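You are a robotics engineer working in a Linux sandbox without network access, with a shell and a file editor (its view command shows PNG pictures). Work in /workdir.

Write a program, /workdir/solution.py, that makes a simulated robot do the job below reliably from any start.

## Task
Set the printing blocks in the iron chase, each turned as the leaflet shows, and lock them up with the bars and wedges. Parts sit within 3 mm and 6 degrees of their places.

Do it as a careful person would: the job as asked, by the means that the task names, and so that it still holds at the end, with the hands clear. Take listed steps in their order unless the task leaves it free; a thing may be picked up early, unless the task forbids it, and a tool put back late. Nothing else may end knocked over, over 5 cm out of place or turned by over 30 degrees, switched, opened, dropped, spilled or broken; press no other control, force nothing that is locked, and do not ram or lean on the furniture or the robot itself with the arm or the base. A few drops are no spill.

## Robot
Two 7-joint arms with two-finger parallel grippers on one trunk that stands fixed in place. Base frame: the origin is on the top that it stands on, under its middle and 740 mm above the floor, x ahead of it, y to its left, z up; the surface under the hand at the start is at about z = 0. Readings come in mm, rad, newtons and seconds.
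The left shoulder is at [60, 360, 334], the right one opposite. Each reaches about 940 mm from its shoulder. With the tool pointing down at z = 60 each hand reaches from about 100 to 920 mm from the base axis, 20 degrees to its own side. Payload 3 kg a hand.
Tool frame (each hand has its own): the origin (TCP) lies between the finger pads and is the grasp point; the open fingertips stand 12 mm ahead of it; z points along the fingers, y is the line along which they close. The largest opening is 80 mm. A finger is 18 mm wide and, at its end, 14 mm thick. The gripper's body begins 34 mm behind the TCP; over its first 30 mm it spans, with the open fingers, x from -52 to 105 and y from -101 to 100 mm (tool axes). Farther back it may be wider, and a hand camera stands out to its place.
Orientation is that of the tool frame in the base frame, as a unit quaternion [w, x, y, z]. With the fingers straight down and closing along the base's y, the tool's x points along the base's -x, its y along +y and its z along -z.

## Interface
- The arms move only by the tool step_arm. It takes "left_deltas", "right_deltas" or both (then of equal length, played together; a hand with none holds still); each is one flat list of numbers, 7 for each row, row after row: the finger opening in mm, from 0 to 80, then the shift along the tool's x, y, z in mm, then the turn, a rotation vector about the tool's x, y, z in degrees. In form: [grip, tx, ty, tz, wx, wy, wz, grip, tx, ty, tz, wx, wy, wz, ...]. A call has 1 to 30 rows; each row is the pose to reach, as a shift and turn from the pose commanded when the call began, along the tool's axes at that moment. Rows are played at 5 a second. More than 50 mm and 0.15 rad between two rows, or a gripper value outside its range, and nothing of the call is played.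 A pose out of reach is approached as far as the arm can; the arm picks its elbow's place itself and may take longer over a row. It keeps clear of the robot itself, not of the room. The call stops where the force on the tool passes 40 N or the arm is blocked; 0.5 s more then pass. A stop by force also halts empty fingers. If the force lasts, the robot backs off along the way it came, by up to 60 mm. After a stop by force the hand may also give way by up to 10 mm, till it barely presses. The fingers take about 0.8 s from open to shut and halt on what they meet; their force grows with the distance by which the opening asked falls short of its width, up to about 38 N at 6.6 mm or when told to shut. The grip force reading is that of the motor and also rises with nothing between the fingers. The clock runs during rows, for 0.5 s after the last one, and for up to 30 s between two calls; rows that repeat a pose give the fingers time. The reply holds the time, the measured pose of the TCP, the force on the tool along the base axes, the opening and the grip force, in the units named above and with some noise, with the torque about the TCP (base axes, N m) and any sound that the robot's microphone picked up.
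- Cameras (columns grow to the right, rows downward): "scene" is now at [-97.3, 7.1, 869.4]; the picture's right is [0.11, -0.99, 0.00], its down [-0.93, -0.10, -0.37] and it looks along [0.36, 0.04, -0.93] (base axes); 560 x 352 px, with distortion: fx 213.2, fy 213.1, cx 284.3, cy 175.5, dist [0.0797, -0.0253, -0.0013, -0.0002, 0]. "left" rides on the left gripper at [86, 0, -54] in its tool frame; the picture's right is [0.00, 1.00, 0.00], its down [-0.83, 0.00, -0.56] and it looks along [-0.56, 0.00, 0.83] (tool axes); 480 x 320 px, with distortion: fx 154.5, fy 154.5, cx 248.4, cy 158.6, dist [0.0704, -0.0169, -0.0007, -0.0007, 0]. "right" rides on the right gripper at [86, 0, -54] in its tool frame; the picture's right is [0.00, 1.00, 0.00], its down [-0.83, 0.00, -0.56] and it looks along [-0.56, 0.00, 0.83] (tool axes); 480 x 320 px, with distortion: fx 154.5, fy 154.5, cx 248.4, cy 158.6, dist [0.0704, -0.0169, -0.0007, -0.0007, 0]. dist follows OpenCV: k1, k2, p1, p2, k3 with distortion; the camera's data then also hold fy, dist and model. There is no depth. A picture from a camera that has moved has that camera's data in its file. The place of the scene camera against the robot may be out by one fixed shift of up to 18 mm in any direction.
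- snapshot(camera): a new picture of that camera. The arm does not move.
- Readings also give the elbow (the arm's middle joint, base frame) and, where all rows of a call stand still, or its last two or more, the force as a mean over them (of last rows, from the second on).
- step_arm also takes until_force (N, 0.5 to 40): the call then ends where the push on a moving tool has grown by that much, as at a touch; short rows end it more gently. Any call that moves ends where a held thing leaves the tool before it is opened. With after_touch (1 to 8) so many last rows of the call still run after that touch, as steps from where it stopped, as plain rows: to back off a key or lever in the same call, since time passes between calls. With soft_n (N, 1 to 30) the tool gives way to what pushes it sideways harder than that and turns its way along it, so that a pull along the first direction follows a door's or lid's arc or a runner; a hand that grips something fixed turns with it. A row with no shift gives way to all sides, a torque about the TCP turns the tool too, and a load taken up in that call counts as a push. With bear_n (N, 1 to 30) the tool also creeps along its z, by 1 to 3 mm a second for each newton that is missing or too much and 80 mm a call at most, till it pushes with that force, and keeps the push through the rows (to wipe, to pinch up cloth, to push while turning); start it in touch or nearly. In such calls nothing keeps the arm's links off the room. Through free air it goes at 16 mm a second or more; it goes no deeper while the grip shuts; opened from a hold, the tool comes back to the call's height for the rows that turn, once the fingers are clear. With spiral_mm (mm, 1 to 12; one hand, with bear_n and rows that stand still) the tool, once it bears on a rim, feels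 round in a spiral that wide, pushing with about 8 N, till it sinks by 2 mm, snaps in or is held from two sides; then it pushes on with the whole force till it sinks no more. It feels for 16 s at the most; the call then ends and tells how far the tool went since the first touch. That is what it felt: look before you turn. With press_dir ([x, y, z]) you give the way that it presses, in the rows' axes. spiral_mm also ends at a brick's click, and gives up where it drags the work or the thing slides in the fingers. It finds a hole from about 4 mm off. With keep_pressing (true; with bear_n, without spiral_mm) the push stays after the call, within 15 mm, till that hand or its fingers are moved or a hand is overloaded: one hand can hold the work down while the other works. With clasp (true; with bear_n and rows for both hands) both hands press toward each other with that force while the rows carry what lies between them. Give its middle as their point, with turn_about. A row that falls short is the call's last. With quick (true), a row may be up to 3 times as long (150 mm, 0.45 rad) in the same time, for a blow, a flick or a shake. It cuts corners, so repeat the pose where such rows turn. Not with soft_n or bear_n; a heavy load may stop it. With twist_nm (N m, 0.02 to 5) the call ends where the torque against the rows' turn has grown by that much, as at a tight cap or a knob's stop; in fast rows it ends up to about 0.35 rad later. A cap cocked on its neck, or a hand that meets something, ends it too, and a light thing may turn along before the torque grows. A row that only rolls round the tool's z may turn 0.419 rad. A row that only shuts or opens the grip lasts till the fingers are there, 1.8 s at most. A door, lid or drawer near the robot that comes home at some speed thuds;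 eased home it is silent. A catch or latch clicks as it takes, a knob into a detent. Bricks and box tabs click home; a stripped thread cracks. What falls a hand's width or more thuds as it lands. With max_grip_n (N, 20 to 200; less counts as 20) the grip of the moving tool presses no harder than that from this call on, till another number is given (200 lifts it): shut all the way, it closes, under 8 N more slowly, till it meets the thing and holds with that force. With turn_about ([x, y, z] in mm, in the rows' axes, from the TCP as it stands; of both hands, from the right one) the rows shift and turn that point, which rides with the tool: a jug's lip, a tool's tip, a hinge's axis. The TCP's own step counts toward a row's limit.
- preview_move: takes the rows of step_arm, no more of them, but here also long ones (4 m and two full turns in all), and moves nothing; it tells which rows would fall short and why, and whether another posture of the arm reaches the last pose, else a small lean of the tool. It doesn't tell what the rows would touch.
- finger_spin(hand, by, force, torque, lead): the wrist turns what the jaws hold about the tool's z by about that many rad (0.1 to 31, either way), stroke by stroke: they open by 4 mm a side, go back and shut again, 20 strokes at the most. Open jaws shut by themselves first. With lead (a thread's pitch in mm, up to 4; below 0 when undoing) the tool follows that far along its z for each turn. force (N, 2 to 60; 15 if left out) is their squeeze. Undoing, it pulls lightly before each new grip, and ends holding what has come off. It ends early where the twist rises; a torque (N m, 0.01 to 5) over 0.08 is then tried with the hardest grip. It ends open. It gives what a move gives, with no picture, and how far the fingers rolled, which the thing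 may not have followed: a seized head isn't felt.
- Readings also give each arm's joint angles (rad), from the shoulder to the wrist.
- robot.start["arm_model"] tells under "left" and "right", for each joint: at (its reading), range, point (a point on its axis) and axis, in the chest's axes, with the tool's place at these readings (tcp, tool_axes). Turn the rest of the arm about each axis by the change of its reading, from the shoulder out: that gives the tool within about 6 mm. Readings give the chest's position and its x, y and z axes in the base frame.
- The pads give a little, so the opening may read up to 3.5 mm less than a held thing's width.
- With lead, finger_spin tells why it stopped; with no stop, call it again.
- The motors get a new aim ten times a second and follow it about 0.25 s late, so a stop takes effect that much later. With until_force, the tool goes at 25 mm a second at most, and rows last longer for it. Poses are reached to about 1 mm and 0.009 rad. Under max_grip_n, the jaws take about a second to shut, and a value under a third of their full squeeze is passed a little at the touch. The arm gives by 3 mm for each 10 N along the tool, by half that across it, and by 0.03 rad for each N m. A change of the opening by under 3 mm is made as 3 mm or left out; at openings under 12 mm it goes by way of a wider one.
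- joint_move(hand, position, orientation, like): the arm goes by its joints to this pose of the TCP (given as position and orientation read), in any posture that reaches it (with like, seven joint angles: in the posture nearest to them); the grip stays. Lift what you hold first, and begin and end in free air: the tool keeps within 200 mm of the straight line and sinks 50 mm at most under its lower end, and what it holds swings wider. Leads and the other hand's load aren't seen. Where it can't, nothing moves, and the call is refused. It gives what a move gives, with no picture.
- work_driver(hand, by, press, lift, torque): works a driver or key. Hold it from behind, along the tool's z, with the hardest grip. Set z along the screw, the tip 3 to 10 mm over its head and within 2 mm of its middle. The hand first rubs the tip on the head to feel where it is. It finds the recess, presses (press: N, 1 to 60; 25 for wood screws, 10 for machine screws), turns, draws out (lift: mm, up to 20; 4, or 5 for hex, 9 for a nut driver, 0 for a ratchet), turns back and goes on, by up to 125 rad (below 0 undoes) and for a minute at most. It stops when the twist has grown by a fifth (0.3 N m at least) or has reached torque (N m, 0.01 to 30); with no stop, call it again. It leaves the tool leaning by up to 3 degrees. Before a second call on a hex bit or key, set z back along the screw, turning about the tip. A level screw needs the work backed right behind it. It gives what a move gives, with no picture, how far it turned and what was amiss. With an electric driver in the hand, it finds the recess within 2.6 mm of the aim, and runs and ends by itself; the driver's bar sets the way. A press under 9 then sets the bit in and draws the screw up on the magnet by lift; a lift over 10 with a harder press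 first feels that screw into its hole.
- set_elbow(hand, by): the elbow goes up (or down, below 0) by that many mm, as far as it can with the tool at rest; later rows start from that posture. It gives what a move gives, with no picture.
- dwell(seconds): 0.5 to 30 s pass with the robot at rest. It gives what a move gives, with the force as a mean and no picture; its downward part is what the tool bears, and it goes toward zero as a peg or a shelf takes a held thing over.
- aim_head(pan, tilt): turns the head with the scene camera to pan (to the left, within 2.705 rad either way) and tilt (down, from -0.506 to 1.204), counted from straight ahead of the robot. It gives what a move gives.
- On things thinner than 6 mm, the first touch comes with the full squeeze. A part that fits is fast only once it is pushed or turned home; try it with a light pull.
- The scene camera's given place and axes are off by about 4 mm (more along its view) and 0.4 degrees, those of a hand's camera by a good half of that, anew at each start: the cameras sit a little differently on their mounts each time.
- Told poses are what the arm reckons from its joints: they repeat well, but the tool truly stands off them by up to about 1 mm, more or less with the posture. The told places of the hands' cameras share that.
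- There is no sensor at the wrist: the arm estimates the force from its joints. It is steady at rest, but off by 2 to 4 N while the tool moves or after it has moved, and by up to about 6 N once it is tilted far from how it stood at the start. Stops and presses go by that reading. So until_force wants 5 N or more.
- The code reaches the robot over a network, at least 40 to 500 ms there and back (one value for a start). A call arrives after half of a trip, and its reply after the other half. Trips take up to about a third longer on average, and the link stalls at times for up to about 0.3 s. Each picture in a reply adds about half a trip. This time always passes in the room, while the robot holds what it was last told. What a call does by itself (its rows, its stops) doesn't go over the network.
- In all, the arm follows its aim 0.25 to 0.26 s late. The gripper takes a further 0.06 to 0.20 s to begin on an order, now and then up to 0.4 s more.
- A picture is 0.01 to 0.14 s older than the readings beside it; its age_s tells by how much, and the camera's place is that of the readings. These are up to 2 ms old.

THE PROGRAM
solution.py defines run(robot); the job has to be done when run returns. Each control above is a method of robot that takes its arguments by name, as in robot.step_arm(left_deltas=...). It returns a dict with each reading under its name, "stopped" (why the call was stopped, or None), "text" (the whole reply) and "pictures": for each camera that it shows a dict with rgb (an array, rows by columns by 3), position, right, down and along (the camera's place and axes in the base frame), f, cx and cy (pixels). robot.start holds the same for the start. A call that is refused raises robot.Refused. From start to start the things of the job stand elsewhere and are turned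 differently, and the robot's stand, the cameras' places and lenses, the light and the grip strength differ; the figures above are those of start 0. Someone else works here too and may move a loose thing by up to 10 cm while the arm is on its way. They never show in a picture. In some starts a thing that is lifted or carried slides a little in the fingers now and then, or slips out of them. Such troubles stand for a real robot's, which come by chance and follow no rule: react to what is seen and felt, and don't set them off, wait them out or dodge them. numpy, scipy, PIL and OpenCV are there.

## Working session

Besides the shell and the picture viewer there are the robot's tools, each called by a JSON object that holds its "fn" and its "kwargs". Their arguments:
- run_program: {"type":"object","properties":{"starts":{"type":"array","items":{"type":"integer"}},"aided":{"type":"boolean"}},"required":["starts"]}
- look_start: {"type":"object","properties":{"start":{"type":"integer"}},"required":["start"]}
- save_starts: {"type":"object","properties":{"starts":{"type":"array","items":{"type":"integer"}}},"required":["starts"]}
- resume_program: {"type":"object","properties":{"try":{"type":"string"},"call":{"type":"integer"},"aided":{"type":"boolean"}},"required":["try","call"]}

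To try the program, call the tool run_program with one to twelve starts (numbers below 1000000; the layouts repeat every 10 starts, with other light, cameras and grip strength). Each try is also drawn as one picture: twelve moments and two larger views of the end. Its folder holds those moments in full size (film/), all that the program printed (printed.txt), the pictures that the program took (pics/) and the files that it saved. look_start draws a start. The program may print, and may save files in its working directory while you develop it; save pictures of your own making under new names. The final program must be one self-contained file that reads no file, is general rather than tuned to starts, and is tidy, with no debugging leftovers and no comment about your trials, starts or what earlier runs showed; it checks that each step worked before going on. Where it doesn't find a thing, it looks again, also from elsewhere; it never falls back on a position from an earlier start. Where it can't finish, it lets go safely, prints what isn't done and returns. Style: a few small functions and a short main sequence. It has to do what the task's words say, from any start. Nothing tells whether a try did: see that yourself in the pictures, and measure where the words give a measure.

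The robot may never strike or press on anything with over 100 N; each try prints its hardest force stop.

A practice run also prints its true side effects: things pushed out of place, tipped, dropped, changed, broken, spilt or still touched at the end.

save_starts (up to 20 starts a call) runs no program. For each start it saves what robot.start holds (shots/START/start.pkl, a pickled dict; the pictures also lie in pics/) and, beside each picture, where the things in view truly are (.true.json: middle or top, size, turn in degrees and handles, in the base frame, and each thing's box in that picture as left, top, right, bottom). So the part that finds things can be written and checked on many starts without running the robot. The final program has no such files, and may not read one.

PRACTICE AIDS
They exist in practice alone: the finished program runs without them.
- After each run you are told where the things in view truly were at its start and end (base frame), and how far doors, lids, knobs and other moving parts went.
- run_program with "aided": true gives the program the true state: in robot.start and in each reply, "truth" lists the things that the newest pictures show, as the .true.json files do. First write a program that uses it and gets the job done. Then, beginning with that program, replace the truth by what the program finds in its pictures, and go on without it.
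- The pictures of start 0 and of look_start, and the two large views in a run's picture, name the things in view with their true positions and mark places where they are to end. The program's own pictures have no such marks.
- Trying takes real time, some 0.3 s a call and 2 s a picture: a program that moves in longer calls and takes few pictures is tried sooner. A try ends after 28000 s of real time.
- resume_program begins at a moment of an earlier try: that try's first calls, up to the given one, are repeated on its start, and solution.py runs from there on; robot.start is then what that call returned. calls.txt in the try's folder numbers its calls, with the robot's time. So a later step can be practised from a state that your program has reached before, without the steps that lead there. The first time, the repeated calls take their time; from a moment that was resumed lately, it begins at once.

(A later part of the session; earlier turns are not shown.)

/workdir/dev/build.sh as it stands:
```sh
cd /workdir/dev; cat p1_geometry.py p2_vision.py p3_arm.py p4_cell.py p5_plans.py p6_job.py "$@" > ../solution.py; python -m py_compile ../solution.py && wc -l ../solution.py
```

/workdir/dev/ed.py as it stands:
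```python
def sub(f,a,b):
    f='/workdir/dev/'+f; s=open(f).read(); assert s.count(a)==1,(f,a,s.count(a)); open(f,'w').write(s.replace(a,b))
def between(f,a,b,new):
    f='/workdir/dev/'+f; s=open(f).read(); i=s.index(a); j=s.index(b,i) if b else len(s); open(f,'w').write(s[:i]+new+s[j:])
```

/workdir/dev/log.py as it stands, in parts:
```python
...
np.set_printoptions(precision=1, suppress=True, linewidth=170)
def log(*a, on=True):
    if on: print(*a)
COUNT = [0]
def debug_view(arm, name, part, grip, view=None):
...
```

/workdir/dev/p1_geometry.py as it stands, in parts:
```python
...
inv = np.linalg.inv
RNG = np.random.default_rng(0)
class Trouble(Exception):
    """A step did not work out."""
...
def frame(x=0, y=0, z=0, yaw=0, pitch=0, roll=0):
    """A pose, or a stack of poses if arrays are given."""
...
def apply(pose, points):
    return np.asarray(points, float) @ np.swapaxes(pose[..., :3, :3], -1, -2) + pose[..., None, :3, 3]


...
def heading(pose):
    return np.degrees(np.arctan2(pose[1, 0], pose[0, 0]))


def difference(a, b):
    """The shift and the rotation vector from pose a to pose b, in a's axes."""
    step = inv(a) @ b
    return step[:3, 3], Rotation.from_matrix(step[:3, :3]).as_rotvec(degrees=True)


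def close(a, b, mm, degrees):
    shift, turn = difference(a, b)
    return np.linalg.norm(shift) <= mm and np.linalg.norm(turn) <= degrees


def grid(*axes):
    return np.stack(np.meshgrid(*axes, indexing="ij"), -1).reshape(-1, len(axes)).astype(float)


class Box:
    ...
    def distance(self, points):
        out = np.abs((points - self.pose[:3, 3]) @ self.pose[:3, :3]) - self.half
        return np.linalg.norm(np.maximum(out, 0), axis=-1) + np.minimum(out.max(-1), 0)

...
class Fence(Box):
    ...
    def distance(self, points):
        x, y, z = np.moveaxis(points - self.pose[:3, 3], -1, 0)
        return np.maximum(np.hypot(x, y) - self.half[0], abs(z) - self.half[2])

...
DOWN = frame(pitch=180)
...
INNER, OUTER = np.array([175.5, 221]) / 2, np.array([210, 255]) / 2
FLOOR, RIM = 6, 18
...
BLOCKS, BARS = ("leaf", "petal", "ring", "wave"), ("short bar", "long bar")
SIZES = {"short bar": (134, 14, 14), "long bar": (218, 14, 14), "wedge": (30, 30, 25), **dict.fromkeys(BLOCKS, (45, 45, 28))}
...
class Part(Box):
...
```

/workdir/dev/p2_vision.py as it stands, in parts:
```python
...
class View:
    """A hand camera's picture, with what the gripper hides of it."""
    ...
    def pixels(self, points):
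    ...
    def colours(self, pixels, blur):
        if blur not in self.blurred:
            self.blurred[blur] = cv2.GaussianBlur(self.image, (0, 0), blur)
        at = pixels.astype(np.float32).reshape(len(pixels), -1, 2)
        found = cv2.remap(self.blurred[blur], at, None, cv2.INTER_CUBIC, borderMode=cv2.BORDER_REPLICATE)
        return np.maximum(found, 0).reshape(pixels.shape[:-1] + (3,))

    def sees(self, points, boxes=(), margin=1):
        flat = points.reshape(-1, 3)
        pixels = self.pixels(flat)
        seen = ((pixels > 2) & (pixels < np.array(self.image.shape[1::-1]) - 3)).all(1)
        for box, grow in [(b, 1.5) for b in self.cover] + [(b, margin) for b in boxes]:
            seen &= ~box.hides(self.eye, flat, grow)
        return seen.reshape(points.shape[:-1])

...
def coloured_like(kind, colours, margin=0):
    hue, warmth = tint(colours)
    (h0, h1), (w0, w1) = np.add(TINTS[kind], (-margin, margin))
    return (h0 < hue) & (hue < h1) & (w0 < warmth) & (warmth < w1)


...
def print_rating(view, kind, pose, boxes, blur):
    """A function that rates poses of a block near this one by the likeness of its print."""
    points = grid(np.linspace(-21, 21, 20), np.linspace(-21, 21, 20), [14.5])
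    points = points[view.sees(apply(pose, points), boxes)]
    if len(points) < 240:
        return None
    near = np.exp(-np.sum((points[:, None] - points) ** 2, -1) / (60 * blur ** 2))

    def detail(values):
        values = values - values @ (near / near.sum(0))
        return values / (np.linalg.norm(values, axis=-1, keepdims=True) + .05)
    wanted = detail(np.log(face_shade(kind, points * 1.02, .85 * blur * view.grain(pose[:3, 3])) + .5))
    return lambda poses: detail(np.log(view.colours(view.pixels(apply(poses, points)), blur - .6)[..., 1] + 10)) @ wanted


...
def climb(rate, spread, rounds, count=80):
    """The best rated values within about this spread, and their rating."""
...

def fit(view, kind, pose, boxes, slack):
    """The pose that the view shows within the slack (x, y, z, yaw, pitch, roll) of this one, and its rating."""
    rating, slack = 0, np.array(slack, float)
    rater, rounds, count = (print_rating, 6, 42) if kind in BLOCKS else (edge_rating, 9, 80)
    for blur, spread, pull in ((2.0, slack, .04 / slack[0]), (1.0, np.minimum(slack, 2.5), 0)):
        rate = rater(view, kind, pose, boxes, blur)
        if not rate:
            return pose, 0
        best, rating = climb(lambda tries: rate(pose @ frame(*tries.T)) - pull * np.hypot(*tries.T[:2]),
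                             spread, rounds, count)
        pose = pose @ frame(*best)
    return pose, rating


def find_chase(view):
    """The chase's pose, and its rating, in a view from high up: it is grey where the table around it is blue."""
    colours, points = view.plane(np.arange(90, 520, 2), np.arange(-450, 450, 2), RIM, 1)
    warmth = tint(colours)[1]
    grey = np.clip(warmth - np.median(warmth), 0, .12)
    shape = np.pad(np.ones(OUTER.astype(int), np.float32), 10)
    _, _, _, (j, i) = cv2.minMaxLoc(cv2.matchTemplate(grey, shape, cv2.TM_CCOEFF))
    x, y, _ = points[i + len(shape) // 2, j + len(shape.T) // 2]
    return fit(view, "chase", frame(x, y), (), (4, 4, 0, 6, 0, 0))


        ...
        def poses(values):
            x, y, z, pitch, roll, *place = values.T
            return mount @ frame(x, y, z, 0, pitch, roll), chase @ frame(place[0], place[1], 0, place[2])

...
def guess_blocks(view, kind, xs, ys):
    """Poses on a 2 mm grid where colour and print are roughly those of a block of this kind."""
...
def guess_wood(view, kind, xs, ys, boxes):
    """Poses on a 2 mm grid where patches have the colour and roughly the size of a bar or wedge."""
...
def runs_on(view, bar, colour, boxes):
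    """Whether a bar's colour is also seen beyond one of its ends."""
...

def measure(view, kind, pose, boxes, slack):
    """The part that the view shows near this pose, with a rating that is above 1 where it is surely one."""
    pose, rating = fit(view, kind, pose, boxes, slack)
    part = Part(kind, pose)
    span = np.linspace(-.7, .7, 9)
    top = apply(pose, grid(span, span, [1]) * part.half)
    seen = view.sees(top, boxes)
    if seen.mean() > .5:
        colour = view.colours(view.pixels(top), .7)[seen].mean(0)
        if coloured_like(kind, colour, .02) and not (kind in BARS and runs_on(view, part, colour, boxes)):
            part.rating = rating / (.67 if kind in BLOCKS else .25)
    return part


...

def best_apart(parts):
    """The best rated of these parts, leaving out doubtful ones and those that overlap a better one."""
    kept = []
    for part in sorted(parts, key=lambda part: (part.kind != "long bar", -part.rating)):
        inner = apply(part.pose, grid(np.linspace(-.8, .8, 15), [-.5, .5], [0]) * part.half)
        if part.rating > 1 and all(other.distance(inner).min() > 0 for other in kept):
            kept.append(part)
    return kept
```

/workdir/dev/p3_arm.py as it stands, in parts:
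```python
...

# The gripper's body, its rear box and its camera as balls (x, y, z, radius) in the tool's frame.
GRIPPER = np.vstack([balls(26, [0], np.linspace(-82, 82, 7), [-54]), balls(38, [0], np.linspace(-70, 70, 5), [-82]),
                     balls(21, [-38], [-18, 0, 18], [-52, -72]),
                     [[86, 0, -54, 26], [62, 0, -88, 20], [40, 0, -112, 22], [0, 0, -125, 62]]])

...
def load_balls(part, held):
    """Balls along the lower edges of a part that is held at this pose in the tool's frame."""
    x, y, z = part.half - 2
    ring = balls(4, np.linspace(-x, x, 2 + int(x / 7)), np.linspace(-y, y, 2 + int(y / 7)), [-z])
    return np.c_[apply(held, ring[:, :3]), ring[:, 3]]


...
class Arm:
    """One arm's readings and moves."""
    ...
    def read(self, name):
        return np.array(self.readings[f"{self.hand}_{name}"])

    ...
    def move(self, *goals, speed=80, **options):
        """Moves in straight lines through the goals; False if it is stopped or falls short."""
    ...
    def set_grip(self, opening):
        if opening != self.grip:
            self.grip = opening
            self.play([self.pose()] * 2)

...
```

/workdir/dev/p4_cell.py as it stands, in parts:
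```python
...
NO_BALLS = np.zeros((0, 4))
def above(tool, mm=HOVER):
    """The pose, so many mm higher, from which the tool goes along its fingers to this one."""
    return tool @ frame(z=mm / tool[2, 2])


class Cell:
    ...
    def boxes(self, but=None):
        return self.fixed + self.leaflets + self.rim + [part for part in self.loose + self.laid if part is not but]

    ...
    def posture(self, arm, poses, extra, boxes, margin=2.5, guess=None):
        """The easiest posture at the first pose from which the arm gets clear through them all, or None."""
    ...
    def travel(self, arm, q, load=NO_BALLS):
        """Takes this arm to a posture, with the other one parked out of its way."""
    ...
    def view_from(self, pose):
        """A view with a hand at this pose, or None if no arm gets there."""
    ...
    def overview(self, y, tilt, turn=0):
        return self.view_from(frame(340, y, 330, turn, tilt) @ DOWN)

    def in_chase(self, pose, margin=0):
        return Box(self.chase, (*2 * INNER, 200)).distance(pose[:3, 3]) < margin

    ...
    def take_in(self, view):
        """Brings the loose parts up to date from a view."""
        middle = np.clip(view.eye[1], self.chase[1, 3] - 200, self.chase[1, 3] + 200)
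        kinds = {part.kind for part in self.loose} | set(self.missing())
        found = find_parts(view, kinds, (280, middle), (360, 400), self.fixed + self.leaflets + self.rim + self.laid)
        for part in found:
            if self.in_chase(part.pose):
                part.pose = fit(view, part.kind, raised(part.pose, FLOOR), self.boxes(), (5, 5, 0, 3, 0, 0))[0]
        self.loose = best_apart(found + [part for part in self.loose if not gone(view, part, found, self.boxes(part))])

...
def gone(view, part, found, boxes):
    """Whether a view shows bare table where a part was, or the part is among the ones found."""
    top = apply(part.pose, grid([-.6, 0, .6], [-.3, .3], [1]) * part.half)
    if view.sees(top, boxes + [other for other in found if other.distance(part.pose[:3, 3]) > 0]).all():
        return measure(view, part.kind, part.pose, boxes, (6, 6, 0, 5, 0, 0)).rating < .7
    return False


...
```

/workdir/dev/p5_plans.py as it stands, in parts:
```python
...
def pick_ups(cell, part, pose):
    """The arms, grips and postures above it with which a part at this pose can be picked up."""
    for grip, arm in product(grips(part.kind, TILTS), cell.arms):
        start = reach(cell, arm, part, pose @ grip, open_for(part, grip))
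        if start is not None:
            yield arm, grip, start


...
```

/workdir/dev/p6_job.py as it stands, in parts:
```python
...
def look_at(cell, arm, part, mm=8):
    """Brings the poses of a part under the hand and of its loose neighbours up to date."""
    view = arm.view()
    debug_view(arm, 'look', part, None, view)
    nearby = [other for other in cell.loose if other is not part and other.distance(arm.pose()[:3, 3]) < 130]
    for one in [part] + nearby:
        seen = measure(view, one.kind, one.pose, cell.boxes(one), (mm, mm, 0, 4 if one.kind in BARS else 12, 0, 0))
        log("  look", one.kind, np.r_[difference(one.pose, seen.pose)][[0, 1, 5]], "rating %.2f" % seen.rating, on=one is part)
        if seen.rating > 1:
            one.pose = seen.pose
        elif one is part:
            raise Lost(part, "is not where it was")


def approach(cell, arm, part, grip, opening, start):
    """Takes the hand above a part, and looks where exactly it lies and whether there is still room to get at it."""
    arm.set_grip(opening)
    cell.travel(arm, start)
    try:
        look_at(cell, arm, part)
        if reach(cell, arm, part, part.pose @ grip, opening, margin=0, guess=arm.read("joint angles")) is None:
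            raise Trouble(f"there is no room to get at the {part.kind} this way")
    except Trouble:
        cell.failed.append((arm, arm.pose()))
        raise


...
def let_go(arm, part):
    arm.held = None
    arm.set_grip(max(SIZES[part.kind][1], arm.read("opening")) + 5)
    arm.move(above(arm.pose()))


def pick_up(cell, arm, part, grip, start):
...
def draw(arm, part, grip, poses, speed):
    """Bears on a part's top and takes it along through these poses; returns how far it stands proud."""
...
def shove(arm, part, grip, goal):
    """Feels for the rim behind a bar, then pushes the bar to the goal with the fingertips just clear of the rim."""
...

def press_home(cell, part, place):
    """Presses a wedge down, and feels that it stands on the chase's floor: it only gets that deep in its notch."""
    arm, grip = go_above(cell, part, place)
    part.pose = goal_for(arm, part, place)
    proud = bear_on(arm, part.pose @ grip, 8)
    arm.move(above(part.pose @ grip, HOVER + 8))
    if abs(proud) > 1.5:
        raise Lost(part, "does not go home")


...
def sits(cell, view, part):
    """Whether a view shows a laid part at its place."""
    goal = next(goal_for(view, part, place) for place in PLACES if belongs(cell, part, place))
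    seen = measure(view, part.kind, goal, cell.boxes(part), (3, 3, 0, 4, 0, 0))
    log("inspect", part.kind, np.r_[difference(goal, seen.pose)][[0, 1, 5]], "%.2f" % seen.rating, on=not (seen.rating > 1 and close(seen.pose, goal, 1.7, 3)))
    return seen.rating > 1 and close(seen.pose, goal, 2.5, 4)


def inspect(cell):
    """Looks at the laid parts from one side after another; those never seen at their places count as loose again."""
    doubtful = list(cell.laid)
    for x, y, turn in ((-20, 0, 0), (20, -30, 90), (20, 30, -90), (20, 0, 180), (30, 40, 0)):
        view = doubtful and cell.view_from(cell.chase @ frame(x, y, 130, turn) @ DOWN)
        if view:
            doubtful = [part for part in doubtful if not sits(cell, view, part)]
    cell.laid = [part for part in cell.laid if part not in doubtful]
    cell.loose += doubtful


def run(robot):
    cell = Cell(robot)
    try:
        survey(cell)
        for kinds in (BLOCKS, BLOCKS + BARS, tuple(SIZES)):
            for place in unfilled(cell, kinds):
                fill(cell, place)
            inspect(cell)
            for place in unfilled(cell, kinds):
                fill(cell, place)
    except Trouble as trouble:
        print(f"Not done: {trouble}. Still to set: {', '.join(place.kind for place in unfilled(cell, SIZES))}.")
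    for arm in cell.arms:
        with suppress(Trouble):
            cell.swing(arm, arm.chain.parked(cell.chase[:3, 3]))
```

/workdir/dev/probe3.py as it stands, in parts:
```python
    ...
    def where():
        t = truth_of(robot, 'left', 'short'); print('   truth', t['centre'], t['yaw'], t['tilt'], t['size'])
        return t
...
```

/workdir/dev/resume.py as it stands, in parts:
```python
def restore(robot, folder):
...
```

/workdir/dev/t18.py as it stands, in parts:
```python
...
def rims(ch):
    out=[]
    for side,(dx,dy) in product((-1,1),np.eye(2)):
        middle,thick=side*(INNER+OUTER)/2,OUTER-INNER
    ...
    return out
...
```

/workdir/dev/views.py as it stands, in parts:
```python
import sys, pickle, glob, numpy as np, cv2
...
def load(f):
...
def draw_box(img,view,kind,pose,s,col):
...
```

```bash
cd /workdir/dev; cat > /tmp/e.py <<'EOF'
from ed import *
# several views in fit and measure
between('p2_vision.py','def fit(','def find_chase(','''def joint_rating(views, kind, pose, boxes, blur):
    """A function that rates poses near this one in all the views that show it, or None."""
    raters = [(print_rating if kind in BLOCKS else edge_rating)(view, kind, pose, boxes, blur) for view in views]
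    if any(raters):
        return lambda poses: np.mean([rate(poses) for rate in raters if rate], 0)
    return None


def fit(views, kind, pose, boxes, slack):
    """The pose that the views show within the slack (x, y, z, yaw, pitch, roll) of this one, and its rating."""
    rating, slack = 0, np.array(slack, float)
    rounds, count = (14, 90) if slack.all() else (6, 42) if kind in BLOCKS else (9, 80)
    for blur, spread, pull in ((2.0, slack, .04 / slack[0]), (1.0, np.minimum(slack, 2.5), 0)):
        rate = joint_rating(views, kind, pose, boxes, blur)
        if not rate:
            return pose, 0
        best, rating = climb(lambda tries: rate(pose @ frame(*tries.T)) - pull * np.hypot(*tries.T[:2]),
                             spread, rounds, count)
        pose = pose @ frame(*best)
    return pose, rating


''')
sub('p2_vision.py','return fit(view, "chase"','return fit([view], "chase"')
sub('p2_vision.py','''    points = points[view.sees(apply(pose, points), boxes)]
    if len(points) < 240:
''','''    points, eye = points[view.sees(apply(pose, points), boxes)], apply(inv(pose), [view.eye])[0]
    if len(points) < 240 or eye[2] < .35 * np.linalg.norm(eye):
''')
between('p2_vision.py','def measure(','def best_apart(','''def looks_right(view, part, boxes):
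    """Whether most of a part's top is in sight and has its colour."""
    span = np.linspace(-.7, .7, 9)
    top = apply(part.pose, grid(span, span, [1]) * part.half)
    seen = view.sees(top, boxes)
    if seen.mean() < .5:
        return False
    colour = view.colours(view.pixels(top), .7)[seen].mean(0)
    return coloured_like(part.kind, colour, .02) and not (part.kind in BARS and runs_on(view, part, colour, boxes))


def measure(views, kind, pose, boxes, slack):
    """The part that the views show near this pose, with a rating that is above 1 where it is surely one."""
    pose, rating = fit(views, kind, pose, boxes, slack)
    part = Part(kind, pose)
    if np.mean([looks_right(view, part, boxes) for view in views]) >= .5:
        part.rating = rating / (.67 if kind in BLOCKS else .25)
    return part


def find_parts(view, kinds, middle, reach, boxes):
    """The parts that a view shows on the table, within a reach (x, y) of a point."""
    xs, ys = (np.arange(-r, r, 2) + m for m, r in zip(middle, reach))
    found = []
    for kind in sorted(kinds, key=lambda kind: kind not in BLOCKS):
        guesses = guess_blocks(view, kind, xs, ys) if kind in BLOCKS else guess_wood(view, kind, xs, ys, boxes + found)
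        parts = [measure([view], kind, pose, boxes, (5, 5, 0, 10, 0, 0)) for pose in guesses]
        found = best_apart(found + parts)
    return found


def leaning(view, kind, pose, count=1200):
    """Poses that look roughly like this level one in a view, though they lie higher and lean."""
    size = np.array(SIZES[kind])
    top = pose[:3, 3] + [0, 0, size[2] / 2]
    sight = (view.eye - top) / (view.eye - top)[2]
    centres = top + np.outer(RNG.uniform(-3, 36, count), sight) + RNG.normal(0, 1, (count, 3))
    pitch, roll = (RNG.uniform(-1, 1, (count, 2)) * np.minimum(2800 / size[:2], 50)).T
    return frame(*centres.T, heading(pose) + RNG.normal(0, 100 / size[0], count), pitch, roll) @ frame(z=-size[2] / 2)


def find_fallen(views, kind, spot, boxes):
    """The part that views from several sides show near a spot, level or leaning on something; or None."""
    xs, ys = (np.arange(-150, 150, 2) * (1.6 if kind in BARS else 1) + at for at in spot[:2])
    raise NotImplementedError


''')
sub('p4_cell.py','part.pose = fit(view, part.kind','part.pose = fit([view], part.kind')
sub('p4_cell.py','return measure(view, part.kind','return measure([view], part.kind')
sub('p4_cell.py','''    def in_chase(''','''    def views_around(self, spot):
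        """Close views of a spot from up to four sides."""
        views = []
        for tilt, turn in product((0, 25, -20, 45), range(0, 360, 45)):
            pose = frame(*spot[:2], 20, turn, tilt) @ frame(z=130) @ DOWN
            if len(views) < 4 and all(np.linalg.norm(view.eye - apply(pose, [CAMERA])) > 100 for view in views):
                views += filter(None, [self.view_from(pose)])
        return views

    def in_chase(''')
sub('p3_arm.py','''# The gripper's body, its rear box and its camera as balls (x, y, z, radius) in the tool's frame.
''','''# The camera's place, and the gripper's body, its rear box and its camera as balls (x, y, z, radius), in the tool's frame.
CAMERA = (86, 0, -54)
''')
sub('p3_arm.py','[[86, 0, -54, 26],','[[*CAMERA, 26],')
sub('p6_job.py','seen = measure(view, one.kind','seen = measure([view], one.kind')
sub('p6_job.py','seen = measure(view, part.kind, goal','seen = measure([view], part.kind, goal')
between('p6_job.py','def inspect(','def run(','''def inspect(cell):
    """Looks at the laid parts from above, from one side after another; those not seen at their places count as loose."""
    doubtful = list(cell.laid)
    for turn, first in product((0, 90, -90, 180), cell.laid):
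        view = first in doubtful and cell.view_from(frame(*first.pose[:2, 3], 130, turn) @ frame(40) @ DOWN)
        if view:
            doubtful = [part for part in doubtful if not sits(cell, view, part)]
    cell.laid = [part for part in cell.laid if part not in doubtful]
    cell.loose += doubtful


''')
between('p6_job.py','''    look_at(cell, arm, part)
    for tolerance in (1.5, 2, 2.5):''','def press_home(','''    proud = 0
    for tolerance in (1.5, 1.5, 2, 2.5):
        look_at(cell, arm, part)
        log("  off", np.r_[difference(goal, part.pose)][[0, 1, 5]])
        # The short bar goes the rest of its way lengthwise when the long one is pushed against its end.
        lengthwise = frame(difference(goal, part.pose)[0][0] * (part.kind in BARS))
        if proud < 2 and close(part.pose, goal @ lengthwise, tolerance, 2.5):
            return
        if part.kind in BLOCKS:
            proud = draw(arm, part, grip, [frame(*toward * mm) @ goal for mm in (-1, 2.2)], 20)
        else:
            proud = shove(arm, part, grip, goal)
    raise Trouble(f"the {part.kind} does not go home")


''')
EOF
PYTHONPATH=. python /tmp/e.py
python - <<'EOF'
s=open('/workdir/dev/log.py').read()
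s=s.replace('''def log(*a, on=True):
    if on: print(*a)
''','''import builtins
def log(*a, on=True):
    if on:
        with open('log.txt', 'a') as f: builtins.print(*a, file=f)
def print(*a):
    log(*a); builtins.print(*a)
_note = Arm.note
def note(self, reply):
    if reply['stopped'] and 'limit' in reply['stopped'] or reply['stopped'] and 'joint' in reply['text'][:60]: log('   !!', reply['time'], reply['stopped'][:110])
    return _note(self, reply)
Arm.note = note
''')
open('/workdir/dev/log.py','w').write(s)
EOF
cat > x2.py <<'EOF'

def dump_views(views, name, cell, part, truth):
    pickle.dump(dict(views=[(v.lens, v.tool, 0, next(a.mount for a in cell.arms if a.chase is v.chase), v.chase) for v in views], kind=part.kind, truth=truth,
                     parts=[(p.kind, p.pose) for p in cell.loose + cell.laid if p is not part], chase=cell.chase, laid=len(cell.laid)), open(name + '.pkl', 'wb'))

def drop(cell, part, goal, name):
    for arm, grip, start in pick_ups(cell, part, part.pose):
        for turn in (0, 90, 180, 270):
            g = goal @ frame(yaw=turn if part.kind not in BARS else 2 * turn)
            end = cell.posture(arm, [above(g @ grip), g @ grip], NO_BALLS, cell.boxes(part))
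            if end is not None: break
        else: continue
        break
    else:
        print('cannot', name); return
    pick_up(cell, arm, part, grip, start)
    cell.travel(arm, end, load_balls(part, inv(grip)))
    arm.move(g @ grip)
    let_go(arm, part)
    arm.set_grip(0)
    part.pose = g
    dump_views(cell.views_around(g[:3, 3]), name, cell, part, g)
    print(name, part.kind, g[:3, 3])

def run(robot):
    cell = restore(robot, '025_start8')
    def near(kind, x, y): return min((p for p in cell.loose if p.kind == kind), key=lambda p: np.hypot(*(p.pose[:2, 3] - (x, y))))
    c = cell.chase
    todo = [(near('wave', 437, -150), c @ frame(-20, -140, 46, 10), 'rim_wave'),
            (near('petal', 441, -8), frame(303, -163 + 33, 60, 25), 'block_petal'),
            (near('ring', 164, -74), frame(264 + 5, -286 - 3, 50, 40), 'top_ring'),
            (near('leaf', 312, 390), c @ frame(10, 98, 50, 0), 'inrim_leaf'),
            (near('wave', 455, 94), frame(428 - 36, 380 - 5, 70, 15), 'block_wave'),
            (near('short bar', 521, -235), c @ frame(-130, -20, 45, 10), 'rim_short'),
            (near('long bar', 374, 454), c @ frame(60, -20, 60, 35), 'rim_long'),
            (near('wedge', 440, 240), frame(200, 0, 62, 20), 'flat_wedge'),
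            (near('wedge', 395, -220), c @ frame(-110, 70, 62, 0), 'rim_wedge')]
    for t in todo:
        try: drop(cell, *t)
        except Trouble as e: print(t[2], e)
    cell.overview(100, 34)
EOF
sh build.sh log.py resume.py x2.py; cd ..; ls runs/025_start8/state*_00.pkl; f=$(ls runs/025_start8/state*_00.pkl | head -1); t=$(echo $f | sed 's/.*state_0*//; s/_00.pkl//'); grep " $t s" runs/025_start8/calls.txt
```

```text
1466 ../solution.py
runs/025_start8/state_00061.7_00.pkl
36 61.7 s joint_move
```

{"fn": "resume_program", "kwargs": {"try": "025_start8", "call": 36}}

```text
start 8: the program ran to its end; ended at 375 s after 172 calls; force stops 0; side effects: none; picture: runs/026_start8/film.png
truly, at the start (base frame, mm): green leaf block middle [312.0, 390.0, 14.0], turned 39.0 degrees; red petal block middle [303.0, -163.0, 14.0], turned -65.0 degrees; red petal block middle [150.0, 117.0, 14.0], turned 163.0 degrees; green leaf block middle [264.0, -286.0, 14.0], turned -48.0 degrees; purple ring block middle [164.0, -74.0, 14.0], turned -23.0 degrees; red petal block middle [267.0, 604.0, 14.0], turned -162.0 degrees; red petal block middle [441.0, -8.0, 14.0], turned 101.0 degrees; purple ring block middle [203.0, 439.0, 14.0], turned 179.0 degrees; blue wave block middle [428.0, 380.0, 14.0], turned 83.0 degrees; blue wave block middle [437.0, -150.0, 14.0], turned 89.0 degrees; blue wave block middle [455.0, 94.0, 14.0], turned -106.0 degrees; blue wave block middle [463.0, 477.0, 14.0], turned 122.0 degrees; short locking bar middle [521.0, -235.0, 7.0], turned 174.0 degrees; long locking bar middle [374.0, 454.0, 7.0], turned -90.0 degrees; brown wedge middle [440.0, 239.0, 13.0], turned -7.0 degrees; brown wedge middle [63.0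, -98.0, 13.0], turned 53.0 degrees
truly, at the end (base frame, mm): 
state state_00061.7_00.pkl now 61.7
rim_wave wave [287.2  49.   46. ]
block_petal petal [ 303. -130.   60.]
top_ring ring [ 269. -289.   50.]
inrim_leaf leaf [316.5 287.   50. ]
block_wave wave [392. 375.  70.]
rim_short a short bar is not where it was
rim_long a long bar slipped out of the fingers
flat_wedge wedge [200.   0.  62.]
rim_wedge wedge [196.5 258.7  62. ]
```

```bash
cd /workdir; cat > dev/t20.py <<'EOF'
import sys,glob; sys.path.insert(0,'/workdir/dev')
from views import *
def loadset(f):
    d=pickle.load(open(f,'rb')); d['V']=[View(*v) for v in d['views']]
    ch=d['chase']; rims=[]
    for side,(dx,dy) in product((-1,1),np.eye(2)):
        middle,thick=side*(INNER+OUTER)/2,OUTER-INNER
        rims.append(Box(ch@frame(dx*middle[0],dy*middle[1],RIM/2),(*np.where([dx,dy],thick,2*OUTER),RIM)))
    d['rim']=rims; d['known']=[Part(*p) for p in d['parts']]
    return d
def sheet(sets,poses=None):
    rows=[]
    for i,d in enumerate(sets):
        row=[]
        for v in d['V']:
            s=3; im=cv2.resize(v.lens['rgb'][...,::-1].copy(),None,fx=s,fy=s,interpolation=cv2.INTER_CUBIC)
            if poses and poses[i] is not None: draw_box(im,v,d['kind'],poses[i],s,(0,255,0))
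            w=(260,150) if d['kind'] in BARS else (130,75)
            c=(v.pixels(np.r_[d['truth'][:2,3],20][None])[0]*s).astype(int)
            row.append(cv2.resize(cv2.getRectSubPix(im,(2*w[0],2*w[1]),tuple(map(float,c))),(260,150),interpolation=cv2.INTER_AREA))
        rows.append(np.hstack(row+[0*row[0]]*(4-len(row))))
    cv2.imwrite('/workdir/v/a.png',np.vstack(rows))
if __name__=='__main__':
    fs=sys.argv[1:]; print(fs); sheet([loadset(f) for f in fs])
EOF
python dev/t20.py $(ls runs/026_start8/*.pkl | grep -v "view_\|state_")
```

```text
['runs/026_start8/block_petal.pkl', 'runs/026_start8/block_wave.pkl', 'runs/026_start8/flat_wedge.pkl', 'runs/026_start8/inrim_leaf.pkl', 'runs/026_start8/rim_wave.pkl', 'runs/026_start8/rim_wedge.pkl', 'runs/026_start8/top_ring.pkl']
```

View /workdir/v/a.png

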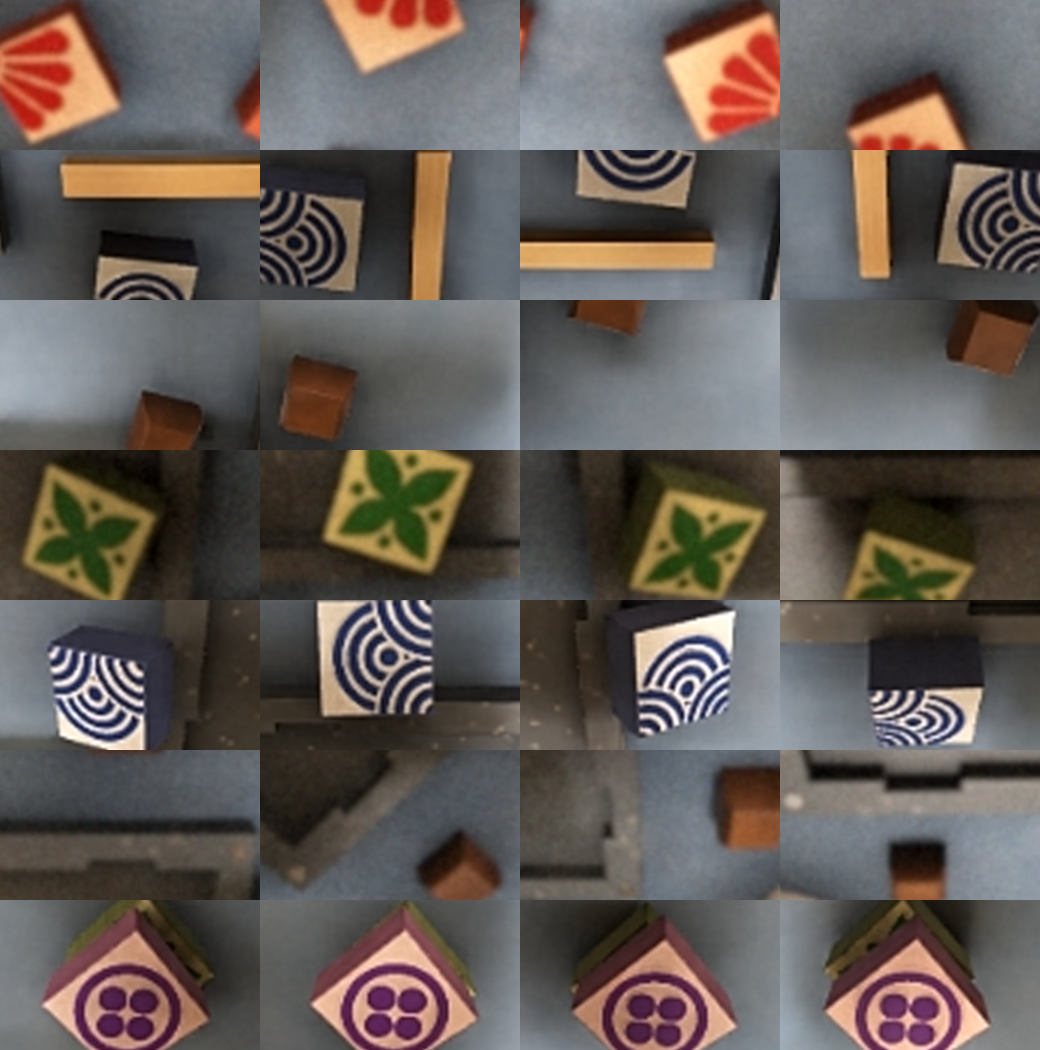

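```bash
cd /workdir; cat > /tmp/v.py <<'EOF'
import sys; sys.path.insert(0,'/workdir/dev')
from t20 import *
rows=[]
for n,half,s in (('block_petal',75,2),('block_wave',75,2),('flat_wedge',0,6),('rim_wedge',0,6)):
    d=loadset(f'/workdir/runs/026_start8/{n}.pkl'); row=[]
    at=np.r_[d['truth'][:2,3],15]
    if not half:
        f=[p for v in d['V'] for p in find_parts(v,['wedge'],at[:2],(100,100),d['rim'])]
        print(n,[(p.pose[:2,3].round(),round(heading(p.pose)%90),round(p.rating,2)) for p in f]); at=min(f,key=lambda p:p.distance(at)).pose[:3,3]
    for v in d['V']:
        im=cv2.resize(v.lens['rgb'][...,::-1].copy(),None,fx=s,fy=s,interpolation=cv2.INTER_CUBIC)
        if not half: im=np.uint8(255*(im/255)**.7)
        row.append(cv2.getRectSubPix(im,(300,260),tuple(map(float,v.pixels(at[None])[0]*s))))
    rows.append(np.hstack(row))
cv2.imwrite('/workdir/v/a.png',np.vstack(rows))
EOF
python /tmp/v.py
```

```text
flat_wedge [(array([230.,  15.]), 75, np.float64(1.61)), (array([234.,  13.]), 73, np.float64(1.57)), (array([237.,  16.]), 76, np.float64(1.24)), (array([232.,  19.]), 77, np.float64(1.38))]
rim_wedge [(array([150., 256.]), 0, np.float64(1.38)), (array([155., 254.]), 88, np.float64(1.56)), (array([154., 252.]), 1, np.float64(1.68)), (array([157., 256.]), 2, np.float64(1.81))]
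```

View /workdir/v/a.png

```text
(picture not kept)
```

```bash
cd /workdir; ls runs/025_start9/view*wedge*; cat > /tmp/v.py <<'EOF'
import sys; sys.path.insert(0,'/workdir/dev')
from t20 import *
ims=[]; c=[]
for f in glob.glob('/workdir/runs/02[25]_*/view_*look_wedge*'):
    d=load(f); e=d['view'].eye-d['pose'][:3,3]
    if d['pose'][2,3]<14: c.append((e[2]/np.linalg.norm(e),f))
fs=[f for _,f in sorted(c)[:4]]+sorted(glob.glob('/workdir/runs/025_start9/view*wedge*'))[-8:]
for f in fs:
    d=load(f); v=d['view']; s=5
    pose=d['pose'] if d['grip'] is None else d['tool']@inv(d['grip'])
    im=cv2.resize(v.lens['rgb'][...,::-1].copy(),None,fx=s,fy=s,interpolation=cv2.INTER_CUBIC); im=np.uint8(255*(im/255)**.55)
    im=cv2.getRectSubPix(im,(300,300),tuple(map(float,v.pixels(pose[None,:3,3])[0]*s))); cv2.putText(im,f[18:-10],(2,12),0,.45,(0,255,255),1); ims.append(im)
cv2.imwrite('/workdir/v/a.png',np.vstack([np.hstack(ims[i:i+4]) for i in (0,4,8)]))
EOF
python /tmp/v.py
```

```text
runs/025_start9/view_11_look_wedge.pkl
runs/025_start9/view_12_held_wedge.pkl
runs/025_start9/view_13_look_wedge.pkl
runs/025_start9/view_14_held_wedge.pkl
runs/025_start9/view_15_look_wedge.pkl
runs/025_start9/view_16_look_wedge.pkl
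runs/025_start9/view_17_look_wedge.pkl
runs/025_start9/view_18_look_wedge.pkl
runs/025_start9/view_19_held_wedge.pkl
runs/025_start9/view_20_look_wedge.pkl
runs/025_start9/view_21_held_wedge.pkl
```

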